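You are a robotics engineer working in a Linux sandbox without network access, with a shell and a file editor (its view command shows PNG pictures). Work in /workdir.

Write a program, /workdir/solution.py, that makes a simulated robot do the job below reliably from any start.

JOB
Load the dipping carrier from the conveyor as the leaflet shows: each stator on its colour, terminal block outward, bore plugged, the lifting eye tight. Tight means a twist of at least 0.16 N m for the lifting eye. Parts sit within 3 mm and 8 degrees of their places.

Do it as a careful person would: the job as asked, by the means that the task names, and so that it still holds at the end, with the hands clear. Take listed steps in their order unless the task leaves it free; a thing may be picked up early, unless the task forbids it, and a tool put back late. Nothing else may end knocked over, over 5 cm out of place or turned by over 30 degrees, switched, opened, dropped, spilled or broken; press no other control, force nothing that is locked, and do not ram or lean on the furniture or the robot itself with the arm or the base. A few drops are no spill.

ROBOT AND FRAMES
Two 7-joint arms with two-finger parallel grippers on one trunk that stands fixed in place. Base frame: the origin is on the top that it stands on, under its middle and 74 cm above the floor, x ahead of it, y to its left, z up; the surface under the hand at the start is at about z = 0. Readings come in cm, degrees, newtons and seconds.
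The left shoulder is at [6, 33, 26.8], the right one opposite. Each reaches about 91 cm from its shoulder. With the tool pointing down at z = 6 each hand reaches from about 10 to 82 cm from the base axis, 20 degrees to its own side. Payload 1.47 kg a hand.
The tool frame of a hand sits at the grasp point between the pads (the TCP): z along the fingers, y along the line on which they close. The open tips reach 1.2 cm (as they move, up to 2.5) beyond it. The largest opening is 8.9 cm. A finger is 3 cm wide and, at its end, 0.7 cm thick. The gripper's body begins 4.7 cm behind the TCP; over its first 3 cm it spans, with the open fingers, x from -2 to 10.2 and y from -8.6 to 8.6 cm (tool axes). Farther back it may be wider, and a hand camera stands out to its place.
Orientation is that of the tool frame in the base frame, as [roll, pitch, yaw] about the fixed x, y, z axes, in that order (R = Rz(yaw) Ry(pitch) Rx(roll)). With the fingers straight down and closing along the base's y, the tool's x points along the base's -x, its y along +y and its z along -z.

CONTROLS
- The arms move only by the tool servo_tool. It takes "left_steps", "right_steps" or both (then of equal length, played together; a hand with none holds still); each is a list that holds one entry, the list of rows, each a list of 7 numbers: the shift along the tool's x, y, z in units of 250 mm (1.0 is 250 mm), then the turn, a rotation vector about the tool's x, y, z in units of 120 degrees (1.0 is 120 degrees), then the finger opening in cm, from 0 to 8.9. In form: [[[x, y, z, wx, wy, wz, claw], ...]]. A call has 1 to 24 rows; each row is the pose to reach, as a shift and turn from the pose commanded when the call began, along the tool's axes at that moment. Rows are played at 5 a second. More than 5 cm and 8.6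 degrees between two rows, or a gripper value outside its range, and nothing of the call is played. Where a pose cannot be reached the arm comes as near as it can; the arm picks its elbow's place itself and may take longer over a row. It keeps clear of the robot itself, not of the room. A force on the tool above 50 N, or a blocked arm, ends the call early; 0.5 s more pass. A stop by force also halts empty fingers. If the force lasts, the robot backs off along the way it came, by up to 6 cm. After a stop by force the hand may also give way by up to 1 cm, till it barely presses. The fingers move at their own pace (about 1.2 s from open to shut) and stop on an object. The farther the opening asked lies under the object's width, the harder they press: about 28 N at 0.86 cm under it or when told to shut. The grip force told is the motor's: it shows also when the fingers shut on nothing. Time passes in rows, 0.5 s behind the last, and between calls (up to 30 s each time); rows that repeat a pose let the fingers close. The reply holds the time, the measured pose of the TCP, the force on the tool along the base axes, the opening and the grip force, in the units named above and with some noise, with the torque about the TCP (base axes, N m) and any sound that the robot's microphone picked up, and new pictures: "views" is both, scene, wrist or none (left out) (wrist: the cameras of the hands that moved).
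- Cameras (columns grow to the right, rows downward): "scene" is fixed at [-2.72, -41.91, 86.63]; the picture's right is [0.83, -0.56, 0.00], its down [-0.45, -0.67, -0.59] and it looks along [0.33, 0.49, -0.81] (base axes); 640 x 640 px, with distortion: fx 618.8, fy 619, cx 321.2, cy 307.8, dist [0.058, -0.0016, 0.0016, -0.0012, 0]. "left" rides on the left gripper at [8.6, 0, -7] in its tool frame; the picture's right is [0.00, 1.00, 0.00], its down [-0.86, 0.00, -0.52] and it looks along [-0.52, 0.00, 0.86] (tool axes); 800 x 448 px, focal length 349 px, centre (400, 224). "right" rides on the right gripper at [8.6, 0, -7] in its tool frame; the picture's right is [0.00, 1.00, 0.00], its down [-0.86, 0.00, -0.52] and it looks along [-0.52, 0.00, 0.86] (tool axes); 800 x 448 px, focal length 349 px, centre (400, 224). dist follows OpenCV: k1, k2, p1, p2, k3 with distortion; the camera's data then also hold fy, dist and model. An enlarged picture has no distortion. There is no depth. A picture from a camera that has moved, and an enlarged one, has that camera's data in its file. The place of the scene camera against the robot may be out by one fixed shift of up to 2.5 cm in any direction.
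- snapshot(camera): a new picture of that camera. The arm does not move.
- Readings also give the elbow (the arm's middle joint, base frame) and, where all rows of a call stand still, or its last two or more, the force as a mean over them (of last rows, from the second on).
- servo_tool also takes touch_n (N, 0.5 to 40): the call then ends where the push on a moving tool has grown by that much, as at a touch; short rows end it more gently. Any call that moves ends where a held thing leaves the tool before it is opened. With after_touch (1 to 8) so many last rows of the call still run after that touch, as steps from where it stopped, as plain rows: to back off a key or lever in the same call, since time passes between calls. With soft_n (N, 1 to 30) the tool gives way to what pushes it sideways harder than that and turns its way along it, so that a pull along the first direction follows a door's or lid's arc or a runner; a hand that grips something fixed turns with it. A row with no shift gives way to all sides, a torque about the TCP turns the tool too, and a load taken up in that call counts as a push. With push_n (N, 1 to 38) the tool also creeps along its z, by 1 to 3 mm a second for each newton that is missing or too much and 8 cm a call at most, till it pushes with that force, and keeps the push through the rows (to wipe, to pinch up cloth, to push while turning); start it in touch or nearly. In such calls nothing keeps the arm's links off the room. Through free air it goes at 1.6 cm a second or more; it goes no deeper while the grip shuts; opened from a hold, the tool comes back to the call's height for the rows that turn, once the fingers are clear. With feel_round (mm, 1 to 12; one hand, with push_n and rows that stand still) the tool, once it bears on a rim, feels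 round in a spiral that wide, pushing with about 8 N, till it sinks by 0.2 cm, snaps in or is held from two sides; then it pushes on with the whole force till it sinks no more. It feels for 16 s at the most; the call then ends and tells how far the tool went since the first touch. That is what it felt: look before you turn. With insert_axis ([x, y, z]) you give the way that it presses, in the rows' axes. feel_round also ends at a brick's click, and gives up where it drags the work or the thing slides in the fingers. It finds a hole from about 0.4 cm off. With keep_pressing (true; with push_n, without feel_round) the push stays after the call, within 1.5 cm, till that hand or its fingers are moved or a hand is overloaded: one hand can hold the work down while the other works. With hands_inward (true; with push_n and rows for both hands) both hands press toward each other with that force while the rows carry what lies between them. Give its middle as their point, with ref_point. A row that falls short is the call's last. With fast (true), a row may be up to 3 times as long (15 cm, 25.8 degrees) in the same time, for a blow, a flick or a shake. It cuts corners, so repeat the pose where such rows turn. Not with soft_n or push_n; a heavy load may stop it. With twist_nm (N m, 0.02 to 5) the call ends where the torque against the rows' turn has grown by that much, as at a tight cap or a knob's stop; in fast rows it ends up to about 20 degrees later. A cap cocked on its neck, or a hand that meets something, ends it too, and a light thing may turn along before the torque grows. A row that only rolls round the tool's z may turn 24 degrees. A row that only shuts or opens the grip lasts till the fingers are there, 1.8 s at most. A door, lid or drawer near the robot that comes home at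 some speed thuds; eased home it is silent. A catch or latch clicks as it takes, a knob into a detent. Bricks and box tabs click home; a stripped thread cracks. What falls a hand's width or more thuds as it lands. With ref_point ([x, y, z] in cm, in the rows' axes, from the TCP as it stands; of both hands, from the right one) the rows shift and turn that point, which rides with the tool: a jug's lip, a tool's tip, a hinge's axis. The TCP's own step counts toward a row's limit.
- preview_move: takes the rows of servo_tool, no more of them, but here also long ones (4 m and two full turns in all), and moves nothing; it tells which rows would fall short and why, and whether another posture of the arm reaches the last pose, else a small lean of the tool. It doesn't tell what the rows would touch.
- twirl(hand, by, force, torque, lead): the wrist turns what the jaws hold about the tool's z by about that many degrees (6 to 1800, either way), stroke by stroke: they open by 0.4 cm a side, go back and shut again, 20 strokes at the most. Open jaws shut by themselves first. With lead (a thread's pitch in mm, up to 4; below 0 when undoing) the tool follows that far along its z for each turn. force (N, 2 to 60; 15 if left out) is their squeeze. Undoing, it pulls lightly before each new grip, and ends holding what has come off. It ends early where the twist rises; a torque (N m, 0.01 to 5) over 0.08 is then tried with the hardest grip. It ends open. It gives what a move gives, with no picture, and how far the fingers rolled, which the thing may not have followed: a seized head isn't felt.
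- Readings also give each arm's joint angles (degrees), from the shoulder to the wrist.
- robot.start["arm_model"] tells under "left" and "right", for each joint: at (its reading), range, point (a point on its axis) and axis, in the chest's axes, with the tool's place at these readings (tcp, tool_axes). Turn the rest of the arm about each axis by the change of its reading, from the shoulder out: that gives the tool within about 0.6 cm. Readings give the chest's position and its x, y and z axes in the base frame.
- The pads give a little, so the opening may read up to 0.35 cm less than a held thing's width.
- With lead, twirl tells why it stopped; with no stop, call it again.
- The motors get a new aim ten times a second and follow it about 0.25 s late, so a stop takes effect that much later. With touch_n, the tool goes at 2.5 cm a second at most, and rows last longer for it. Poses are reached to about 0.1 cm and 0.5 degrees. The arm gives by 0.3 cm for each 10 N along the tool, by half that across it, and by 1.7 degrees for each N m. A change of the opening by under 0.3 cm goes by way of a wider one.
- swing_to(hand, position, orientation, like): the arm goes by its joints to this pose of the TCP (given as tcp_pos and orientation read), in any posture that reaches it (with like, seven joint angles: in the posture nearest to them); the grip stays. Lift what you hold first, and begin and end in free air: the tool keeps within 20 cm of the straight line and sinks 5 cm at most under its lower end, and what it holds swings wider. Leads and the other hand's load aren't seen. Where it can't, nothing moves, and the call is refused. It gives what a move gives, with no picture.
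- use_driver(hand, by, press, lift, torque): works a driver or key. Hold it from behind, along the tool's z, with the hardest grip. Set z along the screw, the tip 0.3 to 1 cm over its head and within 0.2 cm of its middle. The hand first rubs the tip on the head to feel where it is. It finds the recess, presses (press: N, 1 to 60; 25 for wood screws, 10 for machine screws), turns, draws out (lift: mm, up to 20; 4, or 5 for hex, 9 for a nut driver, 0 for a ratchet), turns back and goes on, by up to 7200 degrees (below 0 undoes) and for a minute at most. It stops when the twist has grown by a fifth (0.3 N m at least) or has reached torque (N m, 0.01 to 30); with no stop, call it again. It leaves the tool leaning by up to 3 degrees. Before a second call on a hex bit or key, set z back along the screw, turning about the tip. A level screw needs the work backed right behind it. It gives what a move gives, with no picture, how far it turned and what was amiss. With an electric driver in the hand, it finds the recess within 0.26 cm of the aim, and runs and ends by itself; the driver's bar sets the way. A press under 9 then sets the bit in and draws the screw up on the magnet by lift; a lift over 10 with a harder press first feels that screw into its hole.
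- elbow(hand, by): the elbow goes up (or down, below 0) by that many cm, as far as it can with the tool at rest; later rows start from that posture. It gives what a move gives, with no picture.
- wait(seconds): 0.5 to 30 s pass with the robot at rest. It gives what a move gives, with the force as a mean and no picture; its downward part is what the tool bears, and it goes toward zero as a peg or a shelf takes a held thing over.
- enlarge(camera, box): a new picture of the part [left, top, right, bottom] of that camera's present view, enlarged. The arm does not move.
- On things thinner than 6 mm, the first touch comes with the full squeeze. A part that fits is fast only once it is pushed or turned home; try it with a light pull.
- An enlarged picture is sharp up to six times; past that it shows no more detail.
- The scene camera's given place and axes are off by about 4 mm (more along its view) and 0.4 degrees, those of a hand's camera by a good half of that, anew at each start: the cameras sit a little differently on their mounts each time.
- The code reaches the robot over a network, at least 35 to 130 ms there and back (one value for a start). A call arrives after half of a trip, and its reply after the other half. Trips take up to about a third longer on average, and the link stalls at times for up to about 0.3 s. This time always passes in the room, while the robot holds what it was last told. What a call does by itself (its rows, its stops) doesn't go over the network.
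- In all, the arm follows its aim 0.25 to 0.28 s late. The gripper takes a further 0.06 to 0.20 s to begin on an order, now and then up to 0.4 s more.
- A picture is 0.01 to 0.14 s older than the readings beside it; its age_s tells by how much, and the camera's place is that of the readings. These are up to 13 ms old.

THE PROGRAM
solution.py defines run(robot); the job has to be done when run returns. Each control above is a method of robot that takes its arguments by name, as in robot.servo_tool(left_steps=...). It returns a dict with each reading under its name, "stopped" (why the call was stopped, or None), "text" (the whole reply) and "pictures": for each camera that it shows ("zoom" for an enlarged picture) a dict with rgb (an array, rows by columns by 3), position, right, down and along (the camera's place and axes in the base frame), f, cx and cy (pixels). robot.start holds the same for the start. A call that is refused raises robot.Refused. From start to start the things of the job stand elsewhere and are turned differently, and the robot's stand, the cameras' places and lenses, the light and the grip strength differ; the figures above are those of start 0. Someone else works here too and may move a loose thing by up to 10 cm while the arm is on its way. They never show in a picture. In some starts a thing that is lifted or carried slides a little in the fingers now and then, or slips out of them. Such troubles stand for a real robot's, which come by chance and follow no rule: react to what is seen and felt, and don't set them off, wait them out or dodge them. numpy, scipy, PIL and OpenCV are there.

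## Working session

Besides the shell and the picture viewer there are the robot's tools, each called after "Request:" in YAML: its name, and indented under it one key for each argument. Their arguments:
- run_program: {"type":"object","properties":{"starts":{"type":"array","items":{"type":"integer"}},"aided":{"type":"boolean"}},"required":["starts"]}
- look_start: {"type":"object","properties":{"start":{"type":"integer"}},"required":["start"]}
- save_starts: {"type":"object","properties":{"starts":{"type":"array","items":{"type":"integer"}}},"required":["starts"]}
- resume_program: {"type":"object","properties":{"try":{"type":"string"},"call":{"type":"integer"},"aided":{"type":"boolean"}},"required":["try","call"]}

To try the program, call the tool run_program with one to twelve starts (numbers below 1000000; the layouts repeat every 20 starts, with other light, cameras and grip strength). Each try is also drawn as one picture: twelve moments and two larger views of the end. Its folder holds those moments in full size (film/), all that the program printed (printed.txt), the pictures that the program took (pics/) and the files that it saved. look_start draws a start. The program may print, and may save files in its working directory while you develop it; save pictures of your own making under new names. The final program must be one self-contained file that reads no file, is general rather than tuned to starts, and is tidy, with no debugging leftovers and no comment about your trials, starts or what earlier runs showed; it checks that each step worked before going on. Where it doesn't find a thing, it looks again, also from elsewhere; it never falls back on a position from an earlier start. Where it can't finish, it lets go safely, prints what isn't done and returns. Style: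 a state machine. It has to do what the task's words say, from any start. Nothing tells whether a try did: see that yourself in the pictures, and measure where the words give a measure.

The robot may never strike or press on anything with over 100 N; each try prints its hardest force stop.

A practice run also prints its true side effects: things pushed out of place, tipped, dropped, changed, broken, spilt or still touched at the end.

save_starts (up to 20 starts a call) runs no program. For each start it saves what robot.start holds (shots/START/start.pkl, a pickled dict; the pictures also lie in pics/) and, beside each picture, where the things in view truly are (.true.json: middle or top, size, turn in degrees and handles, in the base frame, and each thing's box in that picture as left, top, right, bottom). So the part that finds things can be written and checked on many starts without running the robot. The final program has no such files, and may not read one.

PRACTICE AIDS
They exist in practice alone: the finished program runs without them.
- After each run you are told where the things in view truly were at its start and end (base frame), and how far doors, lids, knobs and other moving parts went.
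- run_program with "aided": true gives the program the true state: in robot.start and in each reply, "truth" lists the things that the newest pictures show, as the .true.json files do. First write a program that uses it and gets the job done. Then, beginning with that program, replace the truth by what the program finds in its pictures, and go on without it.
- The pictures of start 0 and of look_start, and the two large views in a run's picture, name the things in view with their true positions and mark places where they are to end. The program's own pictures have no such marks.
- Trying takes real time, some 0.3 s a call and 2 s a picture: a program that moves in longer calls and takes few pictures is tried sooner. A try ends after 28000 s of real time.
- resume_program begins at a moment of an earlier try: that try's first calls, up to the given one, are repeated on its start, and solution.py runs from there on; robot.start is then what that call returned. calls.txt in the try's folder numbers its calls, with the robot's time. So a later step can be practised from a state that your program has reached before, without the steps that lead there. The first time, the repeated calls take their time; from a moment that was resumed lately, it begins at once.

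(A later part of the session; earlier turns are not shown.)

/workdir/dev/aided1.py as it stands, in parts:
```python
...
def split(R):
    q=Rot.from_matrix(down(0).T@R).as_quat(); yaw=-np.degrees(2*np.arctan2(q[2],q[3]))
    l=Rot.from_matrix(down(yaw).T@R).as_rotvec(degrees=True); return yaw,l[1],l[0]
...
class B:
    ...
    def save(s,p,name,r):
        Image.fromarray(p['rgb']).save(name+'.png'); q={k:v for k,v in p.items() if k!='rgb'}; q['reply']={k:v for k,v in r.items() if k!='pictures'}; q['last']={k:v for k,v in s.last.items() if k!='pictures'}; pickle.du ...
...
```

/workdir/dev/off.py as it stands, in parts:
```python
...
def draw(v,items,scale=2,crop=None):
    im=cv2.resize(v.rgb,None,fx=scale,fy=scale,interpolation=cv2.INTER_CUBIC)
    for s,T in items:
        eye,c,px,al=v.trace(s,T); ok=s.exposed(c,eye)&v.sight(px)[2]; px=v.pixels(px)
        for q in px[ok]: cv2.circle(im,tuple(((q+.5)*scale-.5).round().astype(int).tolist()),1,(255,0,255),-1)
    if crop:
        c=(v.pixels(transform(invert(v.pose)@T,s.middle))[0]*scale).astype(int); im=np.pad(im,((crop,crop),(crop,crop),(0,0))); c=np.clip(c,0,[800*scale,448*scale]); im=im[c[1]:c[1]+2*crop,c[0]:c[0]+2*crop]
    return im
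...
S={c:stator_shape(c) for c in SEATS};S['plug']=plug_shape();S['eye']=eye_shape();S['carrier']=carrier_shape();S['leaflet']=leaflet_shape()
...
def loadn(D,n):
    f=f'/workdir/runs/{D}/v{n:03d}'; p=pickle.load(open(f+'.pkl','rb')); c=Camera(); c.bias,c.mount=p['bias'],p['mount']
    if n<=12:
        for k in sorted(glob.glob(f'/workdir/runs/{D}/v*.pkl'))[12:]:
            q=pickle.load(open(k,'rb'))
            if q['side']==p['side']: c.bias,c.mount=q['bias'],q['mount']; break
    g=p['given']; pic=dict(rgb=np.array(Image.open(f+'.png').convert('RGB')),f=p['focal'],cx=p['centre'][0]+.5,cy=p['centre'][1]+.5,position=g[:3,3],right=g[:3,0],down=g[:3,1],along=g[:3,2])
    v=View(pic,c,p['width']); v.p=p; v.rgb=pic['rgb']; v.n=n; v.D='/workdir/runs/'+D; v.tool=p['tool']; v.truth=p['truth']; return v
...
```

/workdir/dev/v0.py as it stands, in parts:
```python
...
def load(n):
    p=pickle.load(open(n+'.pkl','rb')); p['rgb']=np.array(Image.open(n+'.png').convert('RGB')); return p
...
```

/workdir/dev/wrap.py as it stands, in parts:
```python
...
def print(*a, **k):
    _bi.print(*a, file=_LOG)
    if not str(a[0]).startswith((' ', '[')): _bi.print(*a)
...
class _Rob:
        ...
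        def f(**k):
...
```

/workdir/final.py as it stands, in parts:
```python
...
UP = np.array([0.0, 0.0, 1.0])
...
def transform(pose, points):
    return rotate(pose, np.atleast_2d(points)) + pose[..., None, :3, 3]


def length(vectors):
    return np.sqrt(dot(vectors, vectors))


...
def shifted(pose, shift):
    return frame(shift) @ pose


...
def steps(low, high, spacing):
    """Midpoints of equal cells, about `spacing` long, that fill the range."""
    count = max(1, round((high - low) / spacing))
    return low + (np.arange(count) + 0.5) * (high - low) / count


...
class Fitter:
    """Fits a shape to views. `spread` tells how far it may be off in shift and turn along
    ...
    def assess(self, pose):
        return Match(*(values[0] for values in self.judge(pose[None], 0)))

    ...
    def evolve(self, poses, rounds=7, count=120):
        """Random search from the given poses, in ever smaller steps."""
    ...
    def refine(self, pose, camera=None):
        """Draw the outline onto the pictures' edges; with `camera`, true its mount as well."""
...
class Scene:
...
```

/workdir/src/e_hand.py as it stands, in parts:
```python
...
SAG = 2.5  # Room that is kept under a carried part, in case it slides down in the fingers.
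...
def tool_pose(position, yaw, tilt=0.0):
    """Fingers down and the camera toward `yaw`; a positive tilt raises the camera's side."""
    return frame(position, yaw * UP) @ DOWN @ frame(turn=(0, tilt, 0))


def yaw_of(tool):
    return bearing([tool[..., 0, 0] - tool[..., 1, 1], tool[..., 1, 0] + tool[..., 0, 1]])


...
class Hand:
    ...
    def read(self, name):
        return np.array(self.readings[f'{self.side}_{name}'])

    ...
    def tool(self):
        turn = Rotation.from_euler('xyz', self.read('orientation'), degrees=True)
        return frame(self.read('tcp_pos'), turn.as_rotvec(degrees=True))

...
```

```bash
cd /workdir && ls dev; cat dev/off.py | head -70; cat dev/mont.py
```

```text
aided1.py
cal0.py
col.py
ed.py
fake.py
final_012.py
final_021.py
lib0.py
meas.py
mkres.py
mont.py
moved.py
off.py
t1.py
t10.py
t11.py
t12.py
t13.py
t14.py
t2.py
t3.py
t4.py
t5.py
t6.py
t7.py
t8.py
t9.py
v0.py
wrap.py
x_drop.py
x_elbow.py
x_feel.py
x_mix.py
x_move.py
x_off.py
x_res.py
x_wig.py
import glob,time,pickle,sys
from PIL import Image
exec(''.join(open(f).read() for f in sorted(glob.glob('/workdir/src/[a-z]_*.py'))))
np.set_printoptions(precision=2,suppress=True,linewidth=170)
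def loadv(f,cams):
    p=pickle.load(open(f+'.pkl','rb')); p['rgb']=np.array(Image.open(f+'.png').convert('RGB')); r=p['last']
    h=min(('left','right'),key=lambda h:np.linalg.norm(p['position']-r[h+'_tcp_pos']))
    v=View(p,cams[h],r[h+'_grip_width']); v.tool=frame(r[h+'_tcp_pos'],Rotation.from_euler('xyz',r[h+'_orientation'],degrees=True).as_rotvec(degrees=True)); cams[h].note(v,v.tool); v.truth=p['reply'].get('truth'); v.rgb=p['rgb']; return v
def draw(v,items,scale=2,crop=None):
    im=cv2.resize(v.rgb,None,fx=scale,fy=scale,interpolation=cv2.INTER_CUBIC)
    for s,T in items:
        eye,c,px,al=v.trace(s,T); ok=s.exposed(c,eye)&v.sight(px)[2]; px=v.pixels(px)
        for q in px[ok]: cv2.circle(im,tuple(((q+.5)*scale-.5).round().astype(int).tolist()),1,(255,0,255),-1)
    if crop:
        c=(v.pixels(transform(invert(v.pose)@T,s.middle))[0]*scale).astype(int); im=np.pad(im,((crop,crop),(crop,crop),(0,0))); c=np.clip(c,0,[800*scale,448*scale]); im=im[c[1]:c[1]+2*crop,c[0]:c[0]+2*crop]
    return im
def desc(T): return f"({T[0,3]:.2f},{T[1,3]:.2f},{T[2,3]:.2f}) yaw {bearing(T[:3,0]):.1f} tilt {tilt_of(T):.1f}"
def dm(m): return desc(m.pose)+f" c{m.colour:.2f} e{m.edges:.2f} s{m.seen:.1f} w{m.worth:.2f}"
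S={c:stator_shape(c) for c in SEATS};S['plug']=plug_shape();S['eye']=eye_shape();S['carrier']=carrier_shape();S['leaflet']=leaflet_shape()
def terr(t,T,TR):
    k={'stator':t.colour}.get(t.kind,t.kind); c=transform(T,t.shape.middle)[0]
    L=[x for x in TR if k in x['name']]
    if not L: return 'no truth'
    x=min(L,key=lambda x:length(np.array(x['centre'])-c))
    return f"err {c-x['centre']} yaw {x['yaw']} tilt {x['tilt']}"
def loadn(D,n):
    f=f'/workdir/runs/{D}/v{n:03d}'; p=pickle.load(open(f+'.pkl','rb')); c=Camera(); c.bias,c.mount=p['bias'],p['mount']
    if n<=12:
        for k in sorted(glob.glob(f'/workdir/runs/{D}/v*.pkl'))[12:]:
            q=pickle.load(open(k,'rb'))
            if q['side']==p['side']: c.bias,c.mount=q['bias'],q['mount']; break
    g=p['given']; pic=dict(rgb=np.array(Image.open(f+'.png').convert('RGB')),f=p['focal'],cx=p['centre'][0]+.5,cy=p['centre'][1]+.5,position=g[:3,3],right=g[:3,0],down=g[:3,1],along=g[:3,2])
    v=View(pic,c,p['width']); v.p=p; v.rgb=pic['rgb']; v.n=n; v.D='/workdir/runs/'+D; v.tool=p['tool']; v.truth=p['truth']; return v
def scene_at(v):
    sc=Scene()
    for k in sorted(glob.glob(v.D+'/v*.pkl')):
        P=pickle.load(open(k,'rb'))['poses']
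        if all(T is not None for T in P[:6]):
            for t,T in zip(sc.loose,P): t.pose=T
            sc.place_conveyor(); break
    for t,T in zip(sc.loose,v.p['poses']): t.pose=T
    sc.TR=v.truth
    return sc
def drawall(v,things,scale=2):
    im=cv2.resize(v.rgb,None,fx=scale,fy=scale,interpolation=cv2.INTER_CUBIC)
    for t in things:
        if t.pose is None: continue
        eye,c,px,al=v.trace(t.shape,t.pose); ok=t.shape.exposed(c,eye)&v.sight(px)[2]; px=v.pixels(px)
        for q in px[ok]: cv2.circle(im,tuple(((q+.5)*scale-.5).round().astype(int).tolist()),2,(255,0,255),-1)
    return im

def verbose():
    oa=Scene.accept
    def acc(s,t,m):
        ok=oa(s,t,m); print('   ','ok' if ok else 'NO',t.name,dm(m),f'{time.process_time():.1f}',terr(t,m.pose,s.TR)); return ok
    Scene.accept=acc
import sys
from PIL import Image
out,cols,scale=sys.argv[1],int(sys.argv[2]),float(sys.argv[3])
ims=[Image.open(f).convert('RGB') for f in sys.argv[4:]]
ims=[i.resize((int(i.width*scale),int(i.height*scale)),Image.LANCZOS) for i in ims]
w=max(i.width for i in ims);h=max(i.height for i in ims)
W=Image.new('RGB',(w*cols,h*((len(ims)+cols-1)//cols)))
for k,i in enumerate(ims): W.paste(i,((k%cols)*w,(k//cols)*h))
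W.save('/workdir/pics/'+out+'.png'); print(W.size)
```

View /workdir/runs/027_start6/v063.png

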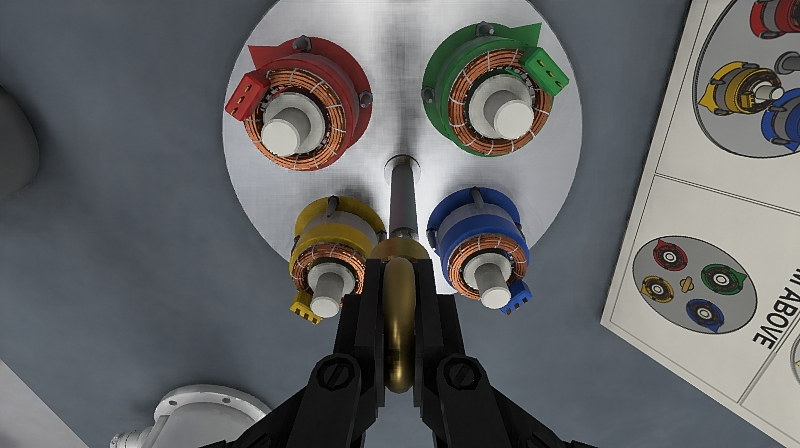

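View /workdir/runs/027_start3/film.png

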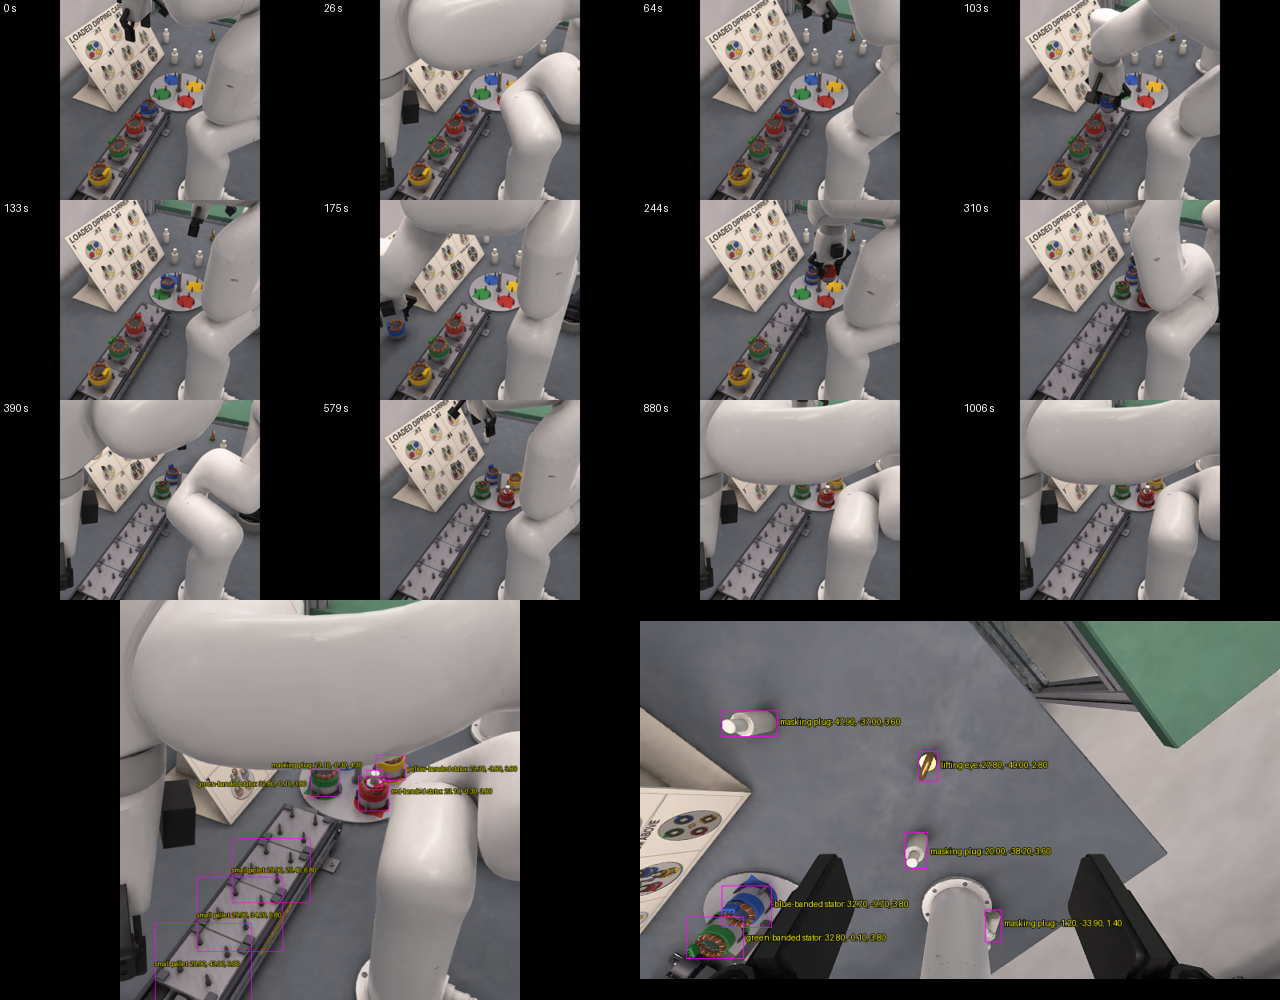

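```bash
cd /workdir && cat > dev/t15.py <<'EOF'
exec(open('/workdir/dev/off.py').read())
import os
from multiprocessing import Pool
def one(f):
    D=f.split('/')[-2]; n=int(f[-7:-4]); p=pickle.load(open(f,'rb'))
    if p.get('held')!=10 or not p['truth']: return None
    v=loadn(D,n); sh=S['eye']; pose=v.tool@p['hold']
    x=[t for t in v.truth if 'eye' in t['name']]
    if not x: return None
    true=x[0]['centre'][2]-transform(pose,sh.middle)[0][2]
    zs=steps(-SAG,0.4,0.05)
    F=Fitter(sh,[v],(0,0,.4,0,0,0),axes=tool_pose(0,yaw_of(v.tool)))
    m=F.refine(F.evolve(shifted(pose,zs[:,None]*UP))); a=F.assess(pose); t=F.assess(shifted(pose,true*UP))
    return f"{D} v{n} true {true:+.2f} fit {(m.pose-pose)[2,3]:+.2f} c{m.colour:.2f} e{m.edges:.2f} s{m.seen:.2f} w{m.worth:.2f} | stay c{a.colour:.2f} e{a.edges:.2f} s{a.seen:.2f} w{a.worth:.2f} | true w{t.worth:.2f}", abs(true-(m.pose-pose)[2,3]), abs(true)
fs=sorted(glob.glob('/workdir/runs/0[12][0-9]_start*/v*.pkl'))
fs=[f for f in fs if int(f.split('/')[-2][:3])>=12]
with Pool(os.cpu_count()) as P: R=[r for r in P.map(one,fs,chunksize=20) if r]
print(len(R))
for s,e,t in R:
    if e>0.25 or t>0.25: print(s, '  <<<<' if e>0.25 else '')
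EOF
nproc; time python3 dev/t15.py
```

```text
2
114
012_start0 v61 true +0.36 fit +0.16 c0.84 e0.52 s0.51 w0.95 | stay c0.78 e0.36 s0.52 w0.78 | true w0.89 
018_start30 v46 true -2.03 fit -1.11 c0.42 e0.05 s0.50 w0.30 | stay c0.45 e-0.10 s0.21 w0.15 | true w0.16   <<<<
018_start30 v47 true +2.55 fit +0.07 c0.32 e-0.02 s0.89 w0.19 | stay c0.32 e0.04 s0.91 w0.25 | true w0.21   <<<<
024_start17 v69 true -1.47 fit -1.02 c0.63 e0.40 s0.47 w0.72 | stay c0.60 e0.14 s0.21 w0.41 | true w0.61   <<<<
024_start17 v70 true -0.42 fit -0.09 c0.62 e0.39 s0.48 w0.71 | stay c0.60 e0.37 s0.47 w0.67 | true w0.56   <<<<
027_start5 v53 true +0.07 fit -1.21 c0.58 e0.29 s0.48 w0.59 | stay c0.70 e0.19 s0.23 w0.50 | true w0.59   <<<<
027_start6 v56 true +0.00 fit -1.18 c0.61 e0.41 s0.44 w0.71 | stay c0.71 e0.19 s0.19 w0.49 | true w0.47   <<<<
027_start6 v57 true +1.20 fit -0.01 c0.58 e0.26 s0.44 w0.56 | stay c0.58 e0.25 s0.44 w0.56 | true w0.61   <<<<
027_start6 v63 true +0.09 fit -1.08 c0.59 e0.31 s0.44 w0.61 | stay c0.71 e-0.07 s0.19 w0.30 | true w0.45   <<<<
027_start6 v69 true +0.00 fit -1.17 c0.58 e0.29 s0.50 w0.60 | stay c0.66 e0.19 s0.19 w0.46 | true w0.42   <<<<
027_start6 v75 true +0.06 fit -1.28 c0.55 e0.27 s0.44 w0.56 | stay c0.65 e0.25 s0.18 w0.48 | true w0.59   <<<<
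027_start9 v57 true -0.02 fit -1.28 c0.61 e0.14 s0.49 w0.49 | stay c0.67 e0.37 s0.19 w0.58 | true w0.48   <<<<
real	0m10.678s
user	0m17.533s
sys	0m0.432s
```

```bash
cd /workdir && cat > dev/t16.py <<'EOF'
exec(open('/workdir/dev/off.py').read())
ims=[]
for D,n in (('027_start6',63),('027_start6',56),('024_start17',69),('027_start9',57),('012_start0',61),('024_start12',56)):
    v=loadn(D,n); sh=S['eye']; pose=v.tool@v.p['hold']
    x=[t for t in v.truth if 'eye' in t['name']]; true=x[0]['centre'][2]-transform(pose,sh.middle)[0][2]
    raw=cv2.resize(v.rgb,None,fx=3,fy=3,interpolation=cv2.INTER_CUBIC)
    im=draw(v,[(sh,shifted(pose,(true-0.07)*UP))],3)
    m=cv2.resize(v.clear.astype(np.uint8),None,fx=3,fy=3,interpolation=cv2.INTER_NEAREST)
    im[cv2.morphologyEx(m,cv2.MORPH_GRADIENT,np.ones((2,2)))>0]=(0,255,255)
    ims.append(im[600:1260,1080:1320])
Image.fromarray(np.hstack(ims)).save('/workdir/pics/eyeheld.png')
EOF
python3 dev/t16.py
```

```text
(no output)
```

View /workdir/pics/eyeheld.png

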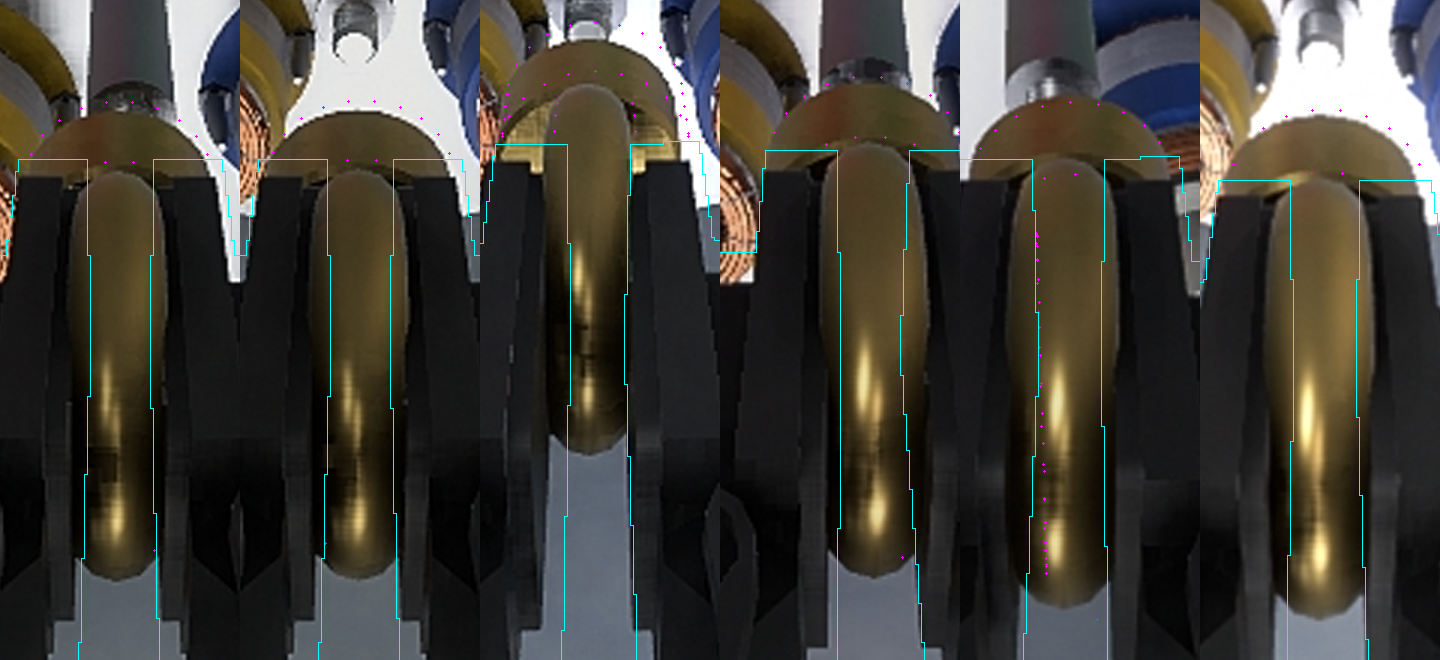

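```bash
cd /workdir && cat > dev/t15.py <<'EOF'
exec(open('/workdir/dev/off.py').read())
import os
from multiprocessing import Pool
KIND=sys.argv[1]; SP=eval(sys.argv[2])
def one(f):
    D=f.split('/')[-2]; n=int(f[-7:-4]); p=pickle.load(open(f,'rb'))
    if p.get('held') not in {'eye':[10],'plug':[6,7,8,9]}[KIND] or not p['truth']: return None
    v=loadn(D,n); sh=S[KIND]; pose=v.tool@p['hold']
    x=sorted([t for t in v.truth if KIND in t['name']],key=lambda t:-t['centre'][2])
    if not x: return None
    true=x[0]['centre'][2]-transform(pose,sh.middle)[0][2]
    zs=steps(-SAG,0.4,0.05)
    F=Fitter(sh,[v],SP,axes=tool_pose(0,yaw_of(v.tool)))
    m=F.refine(F.evolve(shifted(pose,zs[:,None]*UP))); a=F.refine(pose)
    d=(m.pose-pose)[2,3]; used=d if d<-0.25 and m.worth>a.worth+0.1 else 0
    return f"{D} v{n} true {true:+.2f} tilt {x[0]['tilt']} fit {d:+.2f} xy {(m.pose-pose)[:2,3]} c{m.colour:.2f} e{m.edges:.2f} s{m.seen:.2f} w{m.worth:.2f} | stay {(a.pose-pose)[2,3]:+.2f} c{a.colour:.2f} e{a.edges:.2f} w{a.worth:.2f}", abs(true-used), abs(true), m.worth, abs(true-d)
fs=sorted(glob.glob('/workdir/runs/0[12][0-9]_start*/v*.pkl'))
fs=[f for f in fs if int(f.split('/')[-2][:3])>=12]
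with Pool(os.cpu_count()) as P: R=[r for r in P.map(one,fs,chunksize=20) if r]
print(len(R),'worth pct',np.percentile([r[3] for r in R],[2,5,25,50]),'err pct',np.percentile([r[4] for r in R],[50,90,97]))
for s,e,t,w,e2 in R:
    if e>0.25 or t>0.25 or e2>0.35 or w<0.45: print(s, '  <<<<' if e>0.25 else '')
EOF
python3 dev/t15.py eye "(0.1,0.05,0.4,0,0,0)"; python3 dev/t15.py plug "(0.1,0.05,0.4,0,0,0)"
```

```text
114 worth pct [0.35 0.52 0.73 0.79] err pct [0.33 1.12 1.34]
012_start0 v59 true +0.07 tilt 0 fit -0.58 xy [-0.41  0.13] c0.79 e0.64 s0.22 w0.49 | stay -0.49 c0.78 e0.63 w0.60 
012_start0 v60 true -0.05 tilt 0 fit -1.01 xy [ 0.36 -0.68] c0.81 e0.30 s0.33 w0.70 | stay -0.59 c0.77 e0.61 w0.85 
012_start0 v61 true +0.36 tilt 6 fit -0.00 xy [ 0.05 -0.11] c0.84 e0.48 s0.52 w0.93 | stay -0.06 c0.84 e0.47 w0.92   <<<<
012_start0 v66 true +0.07 tilt 0 fit -0.87 xy [-0.58 -0.16] c0.82 e0.64 s0.24 w0.32 | stay -0.22 c0.78 e0.55 w0.76 
012_start0 v67 true +0.03 tilt 0 fit -1.40 xy [ 0.38 -0.9 ] c0.79 e0.45 s0.32 w0.80 | stay -0.02 c0.73 e0.58 w0.78 
012_start0 v68 true +0.02 tilt 0 fit -0.62 xy [ 0.08 -0.41] c0.74 e0.61 s0.22 w0.83 | stay -0.09 c0.71 e0.44 w0.67   <<<<
012_start3 v54 true +0.07 tilt 0 fit -0.30 xy [0.19 0.3 ] c0.83 e0.28 s0.55 w0.66 | stay -0.18 c0.80 e0.64 w0.83 
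012_start3 v55 true +0.01 tilt 0 fit -1.16 xy [ 0.15 -0.99] c0.85 e0.37 s0.35 w0.78 | stay +0.12 c0.75 e0.59 w0.78 
012_start3 v56 true +0.00 tilt 0 fit -0.99 xy [ 0.12 -0.86] c0.83 e0.34 s0.35 w0.76 | stay +0.07 c0.75 e0.55 w0.75 
012_start7 v60 true +0.07 tilt 0 fit -0.41 xy [-0.33 -0.15] c0.87 e0.27 s0.50 w0.58 | stay -0.02 c0.76 e0.65 w0.85 
012_start7 v62 true +0.00 tilt 0 fit -0.37 xy [-0.07 -0.42] c0.84 e0.24 s0.43 w0.70 | stay +0.05 c0.72 e0.57 w0.78 
012_start7 v67 true +0.07 tilt 0 fit -0.71 xy [-0.51 -0.4 ] c0.85 e0.41 s0.35 w0.28 | stay +0.00 c0.73 e0.68 w0.86 
012_start7 v68 true +0.01 tilt 0 fit -0.74 xy [ 0.04 -0.66] c0.84 e0.41 s0.38 w0.82 | stay +0.04 c0.76 e0.63 w0.83 
012_start8 v91 true +0.07 tilt 0 fit -0.58 xy [-0.41 -0.04] c0.80 e0.63 s0.24 w0.50 | stay -0.53 c0.80 e0.63 w0.57 
012_start8 v92 true +0.05 tilt 0 fit -1.28 xy [ 0.41 -0.79] c0.80 e0.33 s0.43 w0.76 | stay -0.22 c0.78 e0.41 w0.72 
012_start8 v93 true +0.03 tilt 0 fit -1.31 xy [ 0.42 -0.79] c0.80 e0.41 s0.43 w0.82 | stay -0.25 c0.80 e0.51 w0.80 
014_start11 v47 true -0.14 tilt 0 fit -0.53 xy [-0.09 -0.31] c0.75 e0.30 s0.45 w0.70 | stay -0.17 c0.74 e0.56 w0.80 
014_start16 v51 true +0.08 tilt 0 fit -0.46 xy [-0.04 -0.46] c0.73 e0.35 s0.45 w0.73 | stay +0.16 c0.67 e0.49 w0.66 
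014_start2 v50 true +0.00 tilt 0 fit -0.37 xy [-0.11 -0.46] c0.87 e0.35 s0.40 w0.80 | stay -0.01 c0.76 e0.63 w0.83 
014_start2 v51 true +0.09 tilt 0 fit -0.28 xy [-0.14 -0.43] c0.87 e0.32 s0.49 w0.80 | stay +0.01 c0.76 e0.70 w0.88 
014_start4 v47 true +0.03 tilt 0 fit -1.26 xy [ 0.38 -0.77] c0.74 e0.50 s0.38 w0.84 | stay -0.40 c0.75 e0.57 w0.80 
015_start10 v49 true +0.07 tilt 0 fit -0.34 xy [-0.04 -0.34] c0.83 e0.42 s0.43 w0.84 | stay -0.01 c0.75 e0.70 w0.89 
015_start12 v67 true +0.10 tilt 2 fit -0.28 xy [-0.   -0.18] c0.79 e0.57 s0.32 w0.90 | stay +0.18 c0.72 e0.59 w0.85 
015_start12 v72 true -0.01 tilt 0 fit -0.67 xy [ 0.3  -0.43] c0.82 e0.32 s0.43 w0.75 | stay +0.16 c0.67 e0.42 w0.66 
015_start19 v46 true +0.01 tilt 0 fit -0.58 xy [ 0.01 -0.53] c0.82 e0.36 s0.31 w0.74 | stay +0.13 c0.73 e0.61 w0.78 
015_start19 v47 true +0.02 tilt 0 fit -0.57 xy [-0.02 -0.5 ] c0.81 e0.27 s0.32 w0.67 | stay +0.17 c0.72 e0.65 w0.80 
015_start9 v102 true +0.06 tilt 0 fit -0.52 xy [ 0.25 -0.42] c0.75 e0.51 s0.52 w0.90 | stay -0.53 c0.72 e0.60 w0.75   <<<<
015_start9 v103 true +0.04 tilt 0 fit -0.56 xy [ 0.28 -0.43] c0.76 e0.54 s0.52 w0.93 | stay -0.60 c0.74 e0.53 w0.70   <<<<
018_start13 v57 true -0.05 tilt 0 fit +0.40 xy [0.11 0.28] c0.76 e0.36 s0.57 w0.78 | stay +0.10 c0.60 e0.48 w0.64 
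018_start13 v58 true +0.03 tilt 0 fit -0.47 xy [ 0.26 -0.41] c0.82 e0.54 s0.45 w0.95 | stay -1.17 c0.81 e0.52 w0.91 
018_start14 v69 true +0.02 tilt 0 fit -0.67 xy [ 0.31 -0.47] c0.75 e0.55 s0.55 w0.94 | stay -0.19 c0.75 e0.38 w0.63   <<<<
018_start14 v70 true +0.08 tilt 0 fit -0.40 xy [ 0.27 -0.3 ] c0.72 e0.53 s0.52 w0.90 | stay +0.13 c0.67 e0.50 w0.66   <<<<
018_start17 v49 true -0.01 tilt 0 fit -1.21 xy [ 0.3  -0.83] c0.76 e0.44 s0.24 w0.73 | stay -0.31 c0.82 e0.58 w0.85 
018_start17 v50 true -0.02 tilt 0 fit -1.31 xy [ 0.34 -0.84] c0.76 e0.38 s0.24 w0.69 | stay -0.07 c0.75 e0.59 w0.82 
018_start18 v46 true +0.04 tilt 0 fit -1.16 xy [ 0.15 -0.89] c0.82 e0.33 s0.32 w0.72 | stay +0.12 c0.74 e0.67 w0.80 
018_start18 v47 true -0.01 tilt 0 fit -0.80 xy [ 0.13 -0.67] c0.81 e0.30 s0.26 w0.67 | stay +0.15 c0.74 e0.63 w0.78 
018_start26 v51 true -0.04 tilt 0 fit -0.40 xy [-0.03 -0.44] c0.85 e0.29 s0.39 w0.73 | stay +0.26 c0.74 e0.58 w0.71 
018_start30 v46 true -2.03 tilt 21 fit -2.12 xy [-0.27 -0.61] c0.52 e0.22 s0.82 w0.53 | stay -0.19 c0.55 e0.15 w0.46   <<<<
018_start30 v47 true +2.55 tilt 20 fit +0.57 xy [-0.15 -0.06] c0.36 e0.06 s0.91 w0.29 | stay -0.54 c0.26 e0.00 w0.17   <<<<
018_start30 v52 true +0.05 tilt 0 fit -1.50 xy [ 0.5  -0.98] c0.83 e0.41 s0.42 w0.83 | stay +0.03 c0.71 e0.54 w0.75 
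018_start32 v53 true +0.03 tilt 0 fit -0.32 xy [-0.14 -0.31] c0.86 e0.39 s0.58 w0.87 | stay -0.04 c0.77 e0.57 w0.80 
018_start32 v54 true +0.06 tilt 0 fit -0.34 xy [-0.15 -0.36] c0.84 e0.37 s0.58 w0.85 | stay +0.00 c0.75 e0.63 w0.83 
021_start18 v105 true -0.01 tilt 0 fit +0.09 xy [-0.16 -0.06] c0.83 e-0.04 s0.38 w0.45 | stay +0.01 c0.75 e0.49 w0.70 
021_start3 v115 true -0.02 tilt 0 fit -0.47 xy [ 0.47 -0.27] c0.82 e0.39 s0.58 w0.85 | stay +0.10 c0.69 e0.28 w0.54   <<<<
021_start3 v116 true +0.03 tilt 0 fit -1.29 xy [ 0.4 -0.8] c0.75 e0.45 s0.44 w0.82 | stay +0.10 c0.64 e0.43 w0.62   <<<<
024_start10 v59 true -0.04 tilt 0 fit -0.77 xy [-0.3  -0.53] c0.88 e0.37 s0.49 w0.85 | stay -0.05 c0.76 e0.66 w0.82 
024_start13 v84 true +0.05 tilt 0 fit +0.54 xy [0.15 0.28] c0.61 e0.44 s0.59 w0.77 | stay +0.07 c0.78 e0.74 w0.93 
024_start16 v57 true +0.05 tilt 0 fit -0.37 xy [-0.31 -0.3 ] c0.88 e0.33 s0.62 w0.84 | stay -0.04 c0.72 e0.53 w0.74 
024_start17 v69 true -1.47 tilt 1 fit -1.40 xy [-0.12 -0.19] c0.71 e0.60 s0.55 w0.96 | stay -0.59 c0.65 e0.27 w0.52 
024_start17 v70 true -0.42 tilt 1 fit -0.63 xy [ 0.17 -0.24] c0.74 e0.34 s0.72 w0.77 | stay -0.03 c0.61 e0.51 w0.80   <<<<
024_start18 v53 true +0.04 tilt 0 fit -0.62 xy [ 0.07 -0.43] c0.81 e0.44 s0.53 w0.87 | stay -0.01 c0.75 e0.48 w0.69   <<<<
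027_start1 v52 true +0.07 tilt 0 fit -1.17 xy [ 0.08 -0.82] c0.77 e0.59 s0.38 w0.93 | stay +0.04 c0.69 e0.63 w0.79   <<<<
027_start4 v68 true +0.01 tilt 0 fit +0.47 xy [0.04 0.25] c0.68 e0.61 s0.23 w0.80 | stay +0.45 c0.68 e0.61 w0.80 
027_start5 v52 true +0.09 tilt 0 fit -0.34 xy [-0.01 -0.32] c0.78 e0.56 s0.21 w0.80 | stay -0.27 c0.77 e0.59 w0.82 
027_start6 v57 true +1.20 tilt 0 fit +1.54 xy [-0.23  0.15] c0.86 e0.28 s0.49 w0.76 | stay -0.53 c0.62 e0.34 w0.65   <<<<
027_start6 v74 true +0.01 tilt 0 fit -0.63 xy [-0.12 -0.46] c0.77 e0.52 s0.18 w0.73 | stay +0.02 c0.75 e0.73 w0.87 
027_start8 v59 true +0.03 tilt 0 fit -0.75 xy [ 0.06 -0.6 ] c0.75 e0.51 s0.32 w0.82 | stay -0.29 c0.77 e0.55 w0.79 
027_start8 v60 true +0.06 tilt 0 fit +0.81 xy [0.27 0.49] c0.67 e0.36 s0.50 w0.72 | stay -0.50 c0.74 e0.23 w0.56 
027_start9 v57 true -0.02 tilt 0 fit -0.58 xy [-0.19 -0.4 ] c0.83 e0.42 s0.43 w0.84 | stay +0.04 c0.70 e0.52 w0.71   <<<<
406 worth pct [0.9  0.94 0.99 1.03] err pct [0.1  0.21 0.58]
012_start0 v39 true +0.72 tilt 0 fit -0.08 xy [-0.16 -0.1 ] c0.78 e0.63 s0.56 w1.02 | stay -0.06 c0.77 e0.64 w1.03   <<<<
012_start0 v44 true +0.73 tilt 0 fit +0.09 xy [ 0.  -0.2] c0.83 e0.71 s0.60 w1.14 | stay +0.06 c0.82 e0.56 w1.00   <<<<
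012_start0 v49 true +0.73 tilt 0 fit -0.06 xy [-0.25 -0.05] c0.77 e0.60 s0.55 w1.00 | stay +0.04 c0.73 e0.66 w1.02   <<<<
012_start3 v39 true +0.72 tilt 0 fit +0.08 xy [-0.1  -0.06] c0.79 e0.66 s0.55 w1.06 | stay -0.09 c0.76 e0.61 w1.00   <<<<
012_start3 v44 true +0.72 tilt 0 fit +0.00 xy [-0.18  0.1 ] c0.76 e0.64 s0.58 w1.03 | stay -0.08 c0.73 e0.58 w0.96   <<<<
012_start3 v49 true +0.72 tilt 0 fit -0.21 xy [-0.27  0.07] c0.75 e0.61 s0.54 w0.98 | stay -0.08 c0.70 e0.63 w0.98   <<<<
012_start7 v45 true +0.72 tilt 0 fit -0.18 xy [-0.07 -0.21] c0.75 e0.49 s0.56 w0.89 | stay -0.09 c0.72 e0.50 w0.88   <<<<
012_start7 v50 true +0.73 tilt 0 fit -0.08 xy [ 0.03 -0.33] c0.77 e0.62 s0.53 w1.01 | stay -0.10 c0.77 e0.61 w1.00   <<<<
012_start7 v55 true +0.72 tilt 0 fit -0.06 xy [-0.19 -0.11] c0.79 e0.59 s0.57 w1.01 | stay -0.00 c0.75 e0.57 w0.95   <<<<
012_start8 v71 true +0.72 tilt 0 fit -0.05 xy [-0.14 -0.14] c0.79 e0.58 s0.58 w0.99 | stay -0.02 c0.74 e0.59 w0.97   <<<<
012_start8 v76 true +2.85 tilt 0 fit -0.17 xy [-0.5   0.11] c0.94 e0.52 s0.91 w1.08 | stay -0.03 c0.95 e0.47 w1.04   <<<<
012_start8 v81 true +0.73 tilt 0 fit +0.10 xy [-0.1 -0. ] c0.73 e0.66 s0.52 w1.01 | stay -0.01 c0.64 e0.65 w0.96   <<<<
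012_start8 v86 true +0.73 tilt 0 fit -0.17 xy [-0.2  -0.19] c0.81 e0.53 s0.55 w0.96 | stay -0.16 c0.82 e0.55 w0.98   <<<<
012_start8 v87 true -1.35 tilt 0 fit -1.31 xy [-0.17  0.19] c0.93 e0.63 s0.75 w1.15 | stay -0.15 c0.93 e0.48 w0.98 
012_start8 v88 true -1.39 tilt 0 fit -1.23 xy [-0.16  0.2 ] c0.87 e0.61 s0.75 w1.10 | stay -0.27 c0.86 e0.46 w0.93 
017_start1 v109 true -0.54 tilt 1 fit -0.41 xy [0.01 0.01] c0.89 e0.61 s0.62 w1.09 | stay -0.30 c0.89 e0.59 w1.07   <<<<
018_start14 v65 true -0.25 tilt 0 fit -0.33 xy [-0.21  0.21] c0.80 e0.73 s0.63 w1.15 | stay -0.28 c0.80 e0.73 w1.14   <<<<
018_start14 v66 true -0.61 tilt 0 fit -0.62 xy [-0.18  0.18] c0.86 e0.69 s0.70 w1.16 | stay -0.30 c0.82 e0.55 w1.00 
018_start30 v30 true -0.91 tilt 0 fit -0.85 xy [-0.03 -0.  ] c0.90 e0.72 s0.67 w1.21 | stay -0.11 c0.84 e0.45 w0.90 
021_start3 v90 true -0.39 tilt 0 fit -0.32 xy [-0.09 -0.13] c0.83 e0.66 s0.54 w1.07 | stay -0.33 c0.82 e0.65 w1.07   <<<<
021_start3 v91 true -0.37 tilt 0 fit -0.27 xy [-0.09 -0.14] c0.81 e0.64 s0.55 w1.05 | stay -0.29 c0.81 e0.66 w1.07   <<<<
024_start11 v48 true -0.34 tilt 0 fit -0.41 xy [ 0.27 -0.29] c0.75 e0.76 s0.59 w1.13 | stay -0.02 c0.74 e0.57 w0.95 
024_start11 v49 true -0.30 tilt 0 fit -0.42 xy [ 0.28 -0.28] c0.75 e0.73 s0.59 w1.11 | stay -0.13 c0.74 e0.50 w0.90 
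```

```bash
cd /workdir && cat > dev/t15.py <<'EOF'
exec(open('/workdir/dev/off.py').read())
import os
from multiprocessing import Pool
sc=Scene()
def one(f):
    D=f.split('/')[-2]; n=int(f[-7:-4]); p=pickle.load(open(f,'rb'))
    if not p.get('held') or not p['truth']: return None
    part=sc.loose[p['held']]; v=loadn(D,n); sh=part.shape; pose=v.tool@p['hold']; c=transform(pose,sh.middle)[0]
    k={'stator':part.colour}.get(part.kind,part.kind)
    x=sorted([t for t in v.truth if k in t['name']],key=lambda t:length(t['centre']-c))
    if not x: return None
    true=x[0]['centre'][2]-c[2]
    zs=steps(-SAG,0.4,0.05)
    F=Fitter(sh,[v],(0.1, 0.02, 0.4, 0.3, 3, 4) if part.kind == 'stator' else (0, 0, 0.4, 0, 0, 0),axes=tool_pose(0,yaw_of(v.tool)))
    m=F.refine(F.evolve(shifted(pose,zs[:,None]*UP))); a=F.assess(pose)
    d=(m.pose-pose)[2,3]; used=d if d<-0.25 and m.worth>a.worth+0.1 else 0
    if used or true<-0.3 or m.worth<0.45:
        return f"{part.kind:6} {D} v{n} true {true:+.2f} fit {d:+.2f} used {used:+.2f} dc {m.colour-a.colour:+.2f} dw {m.worth-a.worth:+.2f} w {m.worth:.2f}"+('  <<<' if abs(true-used)>.3 else '')
fs=sorted(glob.glob('/workdir/runs/0[12][0-9]_start*/v*.pkl'))
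fs=[f for f in fs if int(f.split('/')[-2][:3])>=14]
with Pool(os.cpu_count()) as P: R=[r for r in P.map(one,fs,chunksize=20) if r]
print('\n'.join(sorted(R)))
EOF
python3 dev/t15.py; for d in runs/01[4-9]_* runs/02[0-9]_*; do f=$d/printed.txt; [ -f $f ] && n=$(grep -c "left the fingers" $f) && echo "$(basename $d) drops $n plug $(grep -c 'plug has left' $f) $(grep -c 'is loaded' $f)"; done | column -c 200
```

```text
eye    015_start12 v66 true -0.19 fit -0.30 used -0.30 dc +0.06 dw +0.38 w 0.81
eye    018_start30 v46 true -2.03 fit -1.13 used -1.13 dc -0.03 dw +0.13 w 0.29  <<<
eye    018_start30 v47 true +2.55 fit +0.08 used +0.00 dc +0.00 dw -0.08 w 0.17  <<<
eye    024_start17 v69 true -1.47 fit -1.03 used -1.03 dc +0.02 dw +0.30 w 0.71  <<<
eye    024_start17 v70 true -0.42 fit -0.10 used +0.00 dc +0.03 dw +0.06 w 0.73  <<<
eye    027_start6 v56 true +0.00 fit -1.18 used -1.18 dc -0.10 dw +0.22 w 0.71  <<<
eye    027_start6 v63 true +0.09 fit -1.09 used -1.09 dc -0.12 dw +0.31 w 0.60  <<<
eye    027_start6 v69 true +0.00 fit -1.18 used -1.18 dc -0.09 dw +0.13 w 0.59  <<<
eye    027_start7 v59 true +0.06 fit -1.14 used -1.14 dc -0.15 dw +0.15 w 0.53  <<<
plug   017_start1 v109 true -0.54 fit -0.39 used -0.39 dc +0.03 dw +0.22 w 1.09
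plug   018_start14 v66 true -0.61 fit -0.47 used -0.47 dc +0.01 dw +0.19 w 0.99
plug   018_start30 v30 true -0.91 fit -0.82 used -0.82 dc +0.06 dw +0.30 w 1.18
plug   021_start3 v90 true -0.39 fit -0.05 used +0.00 dc +0.01 dw +0.03 w 1.03  <<<
plug   021_start3 v91 true -0.37 fit -0.03 used +0.00 dc -0.00 dw +0.03 w 0.96  <<<
plug   024_start11 v48 true -0.34 fit -0.23 used +0.00 dc -0.00 dw +0.01 w 0.93  <<<
stator 014_start4 v18 true -0.63 fit -0.56 used -0.56 dc +0.27 dw +0.66 w 1.08
stator 014_start4 v26 true -0.50 fit -0.39 used -0.39 dc +0.23 dw +0.57 w 1.05
stator 015_start10 v22 true -0.34 fit -0.38 used -0.38 dc +0.20 dw +0.45 w 0.97
stator 015_start5 v32 true -1.93 fit -1.86 used -1.86 dc +0.56 dw +0.86 w 1.08
stator 015_start5 v36 true -0.43 fit -0.41 used -0.41 dc +0.22 dw +0.55 w 1.09
stator 017_start1 v35 true -0.33 fit -0.40 used -0.40 dc +0.19 dw +0.49 w 0.96
stator 018_start13 v14 true -0.62 fit -0.50 used -0.50 dc +0.22 dw +0.66 w 1.08
stator 018_start17 v26 true -0.44 fit -0.35 used -0.35 dc +0.20 dw +0.58 w 1.15
stator 018_start30 v18 true -0.46 fit -0.44 used -0.44 dc +0.17 dw +0.61 w 1.07
stator 021_start3 v48 true -0.37 fit -0.33 used -0.33 dc +0.24 dw +0.58 w 1.13
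stator 024_start10 v18 true -1.44 fit -1.45 used -1.45 dc +0.57 dw +0.82 w 1.09
stator 024_start10 v22 true -0.47 fit -0.38 used -0.38 dc +0.25 dw +0.52 w 0.99
stator 024_start11 v14 true -0.60 fit -0.56 used -0.56 dc +0.26 dw +0.60 w 1.03
stator 024_start17 v19 true -0.60 fit -0.56 used -0.56 dc +0.24 dw +0.68 w 1.11
stator 024_start17 v26 true -0.48 fit -0.42 used -0.42 dc +0.22 dw +0.59 w 1.13
stator 027_start1 v18 true -2.48 fit -2.46 used -2.46 dc +0.64 dw +1.06 w 1.12
stator 027_start10 v26 true -0.37 fit -0.32 used -0.32 dc +0.16 dw +0.53 w 1.08
stator 027_start4 v14 true -1.54 fit -1.50 used -1.50 dc +0.50 dw +0.72 w 1.08
stator 027_start5 v15 true -2.44 fit -2.36 used -2.36 dc +0.50 dw +0.93 w 1.04
stator 027_start5 v26 true -0.58 fit -0.42 used -0.42 dc +0.24 dw +0.62 w 1.07
stator 027_start8 v18 true -0.39 fit -0.39 used -0.39 dc +0.17 dw +0.57 w 1.02bash: column: command not found
```

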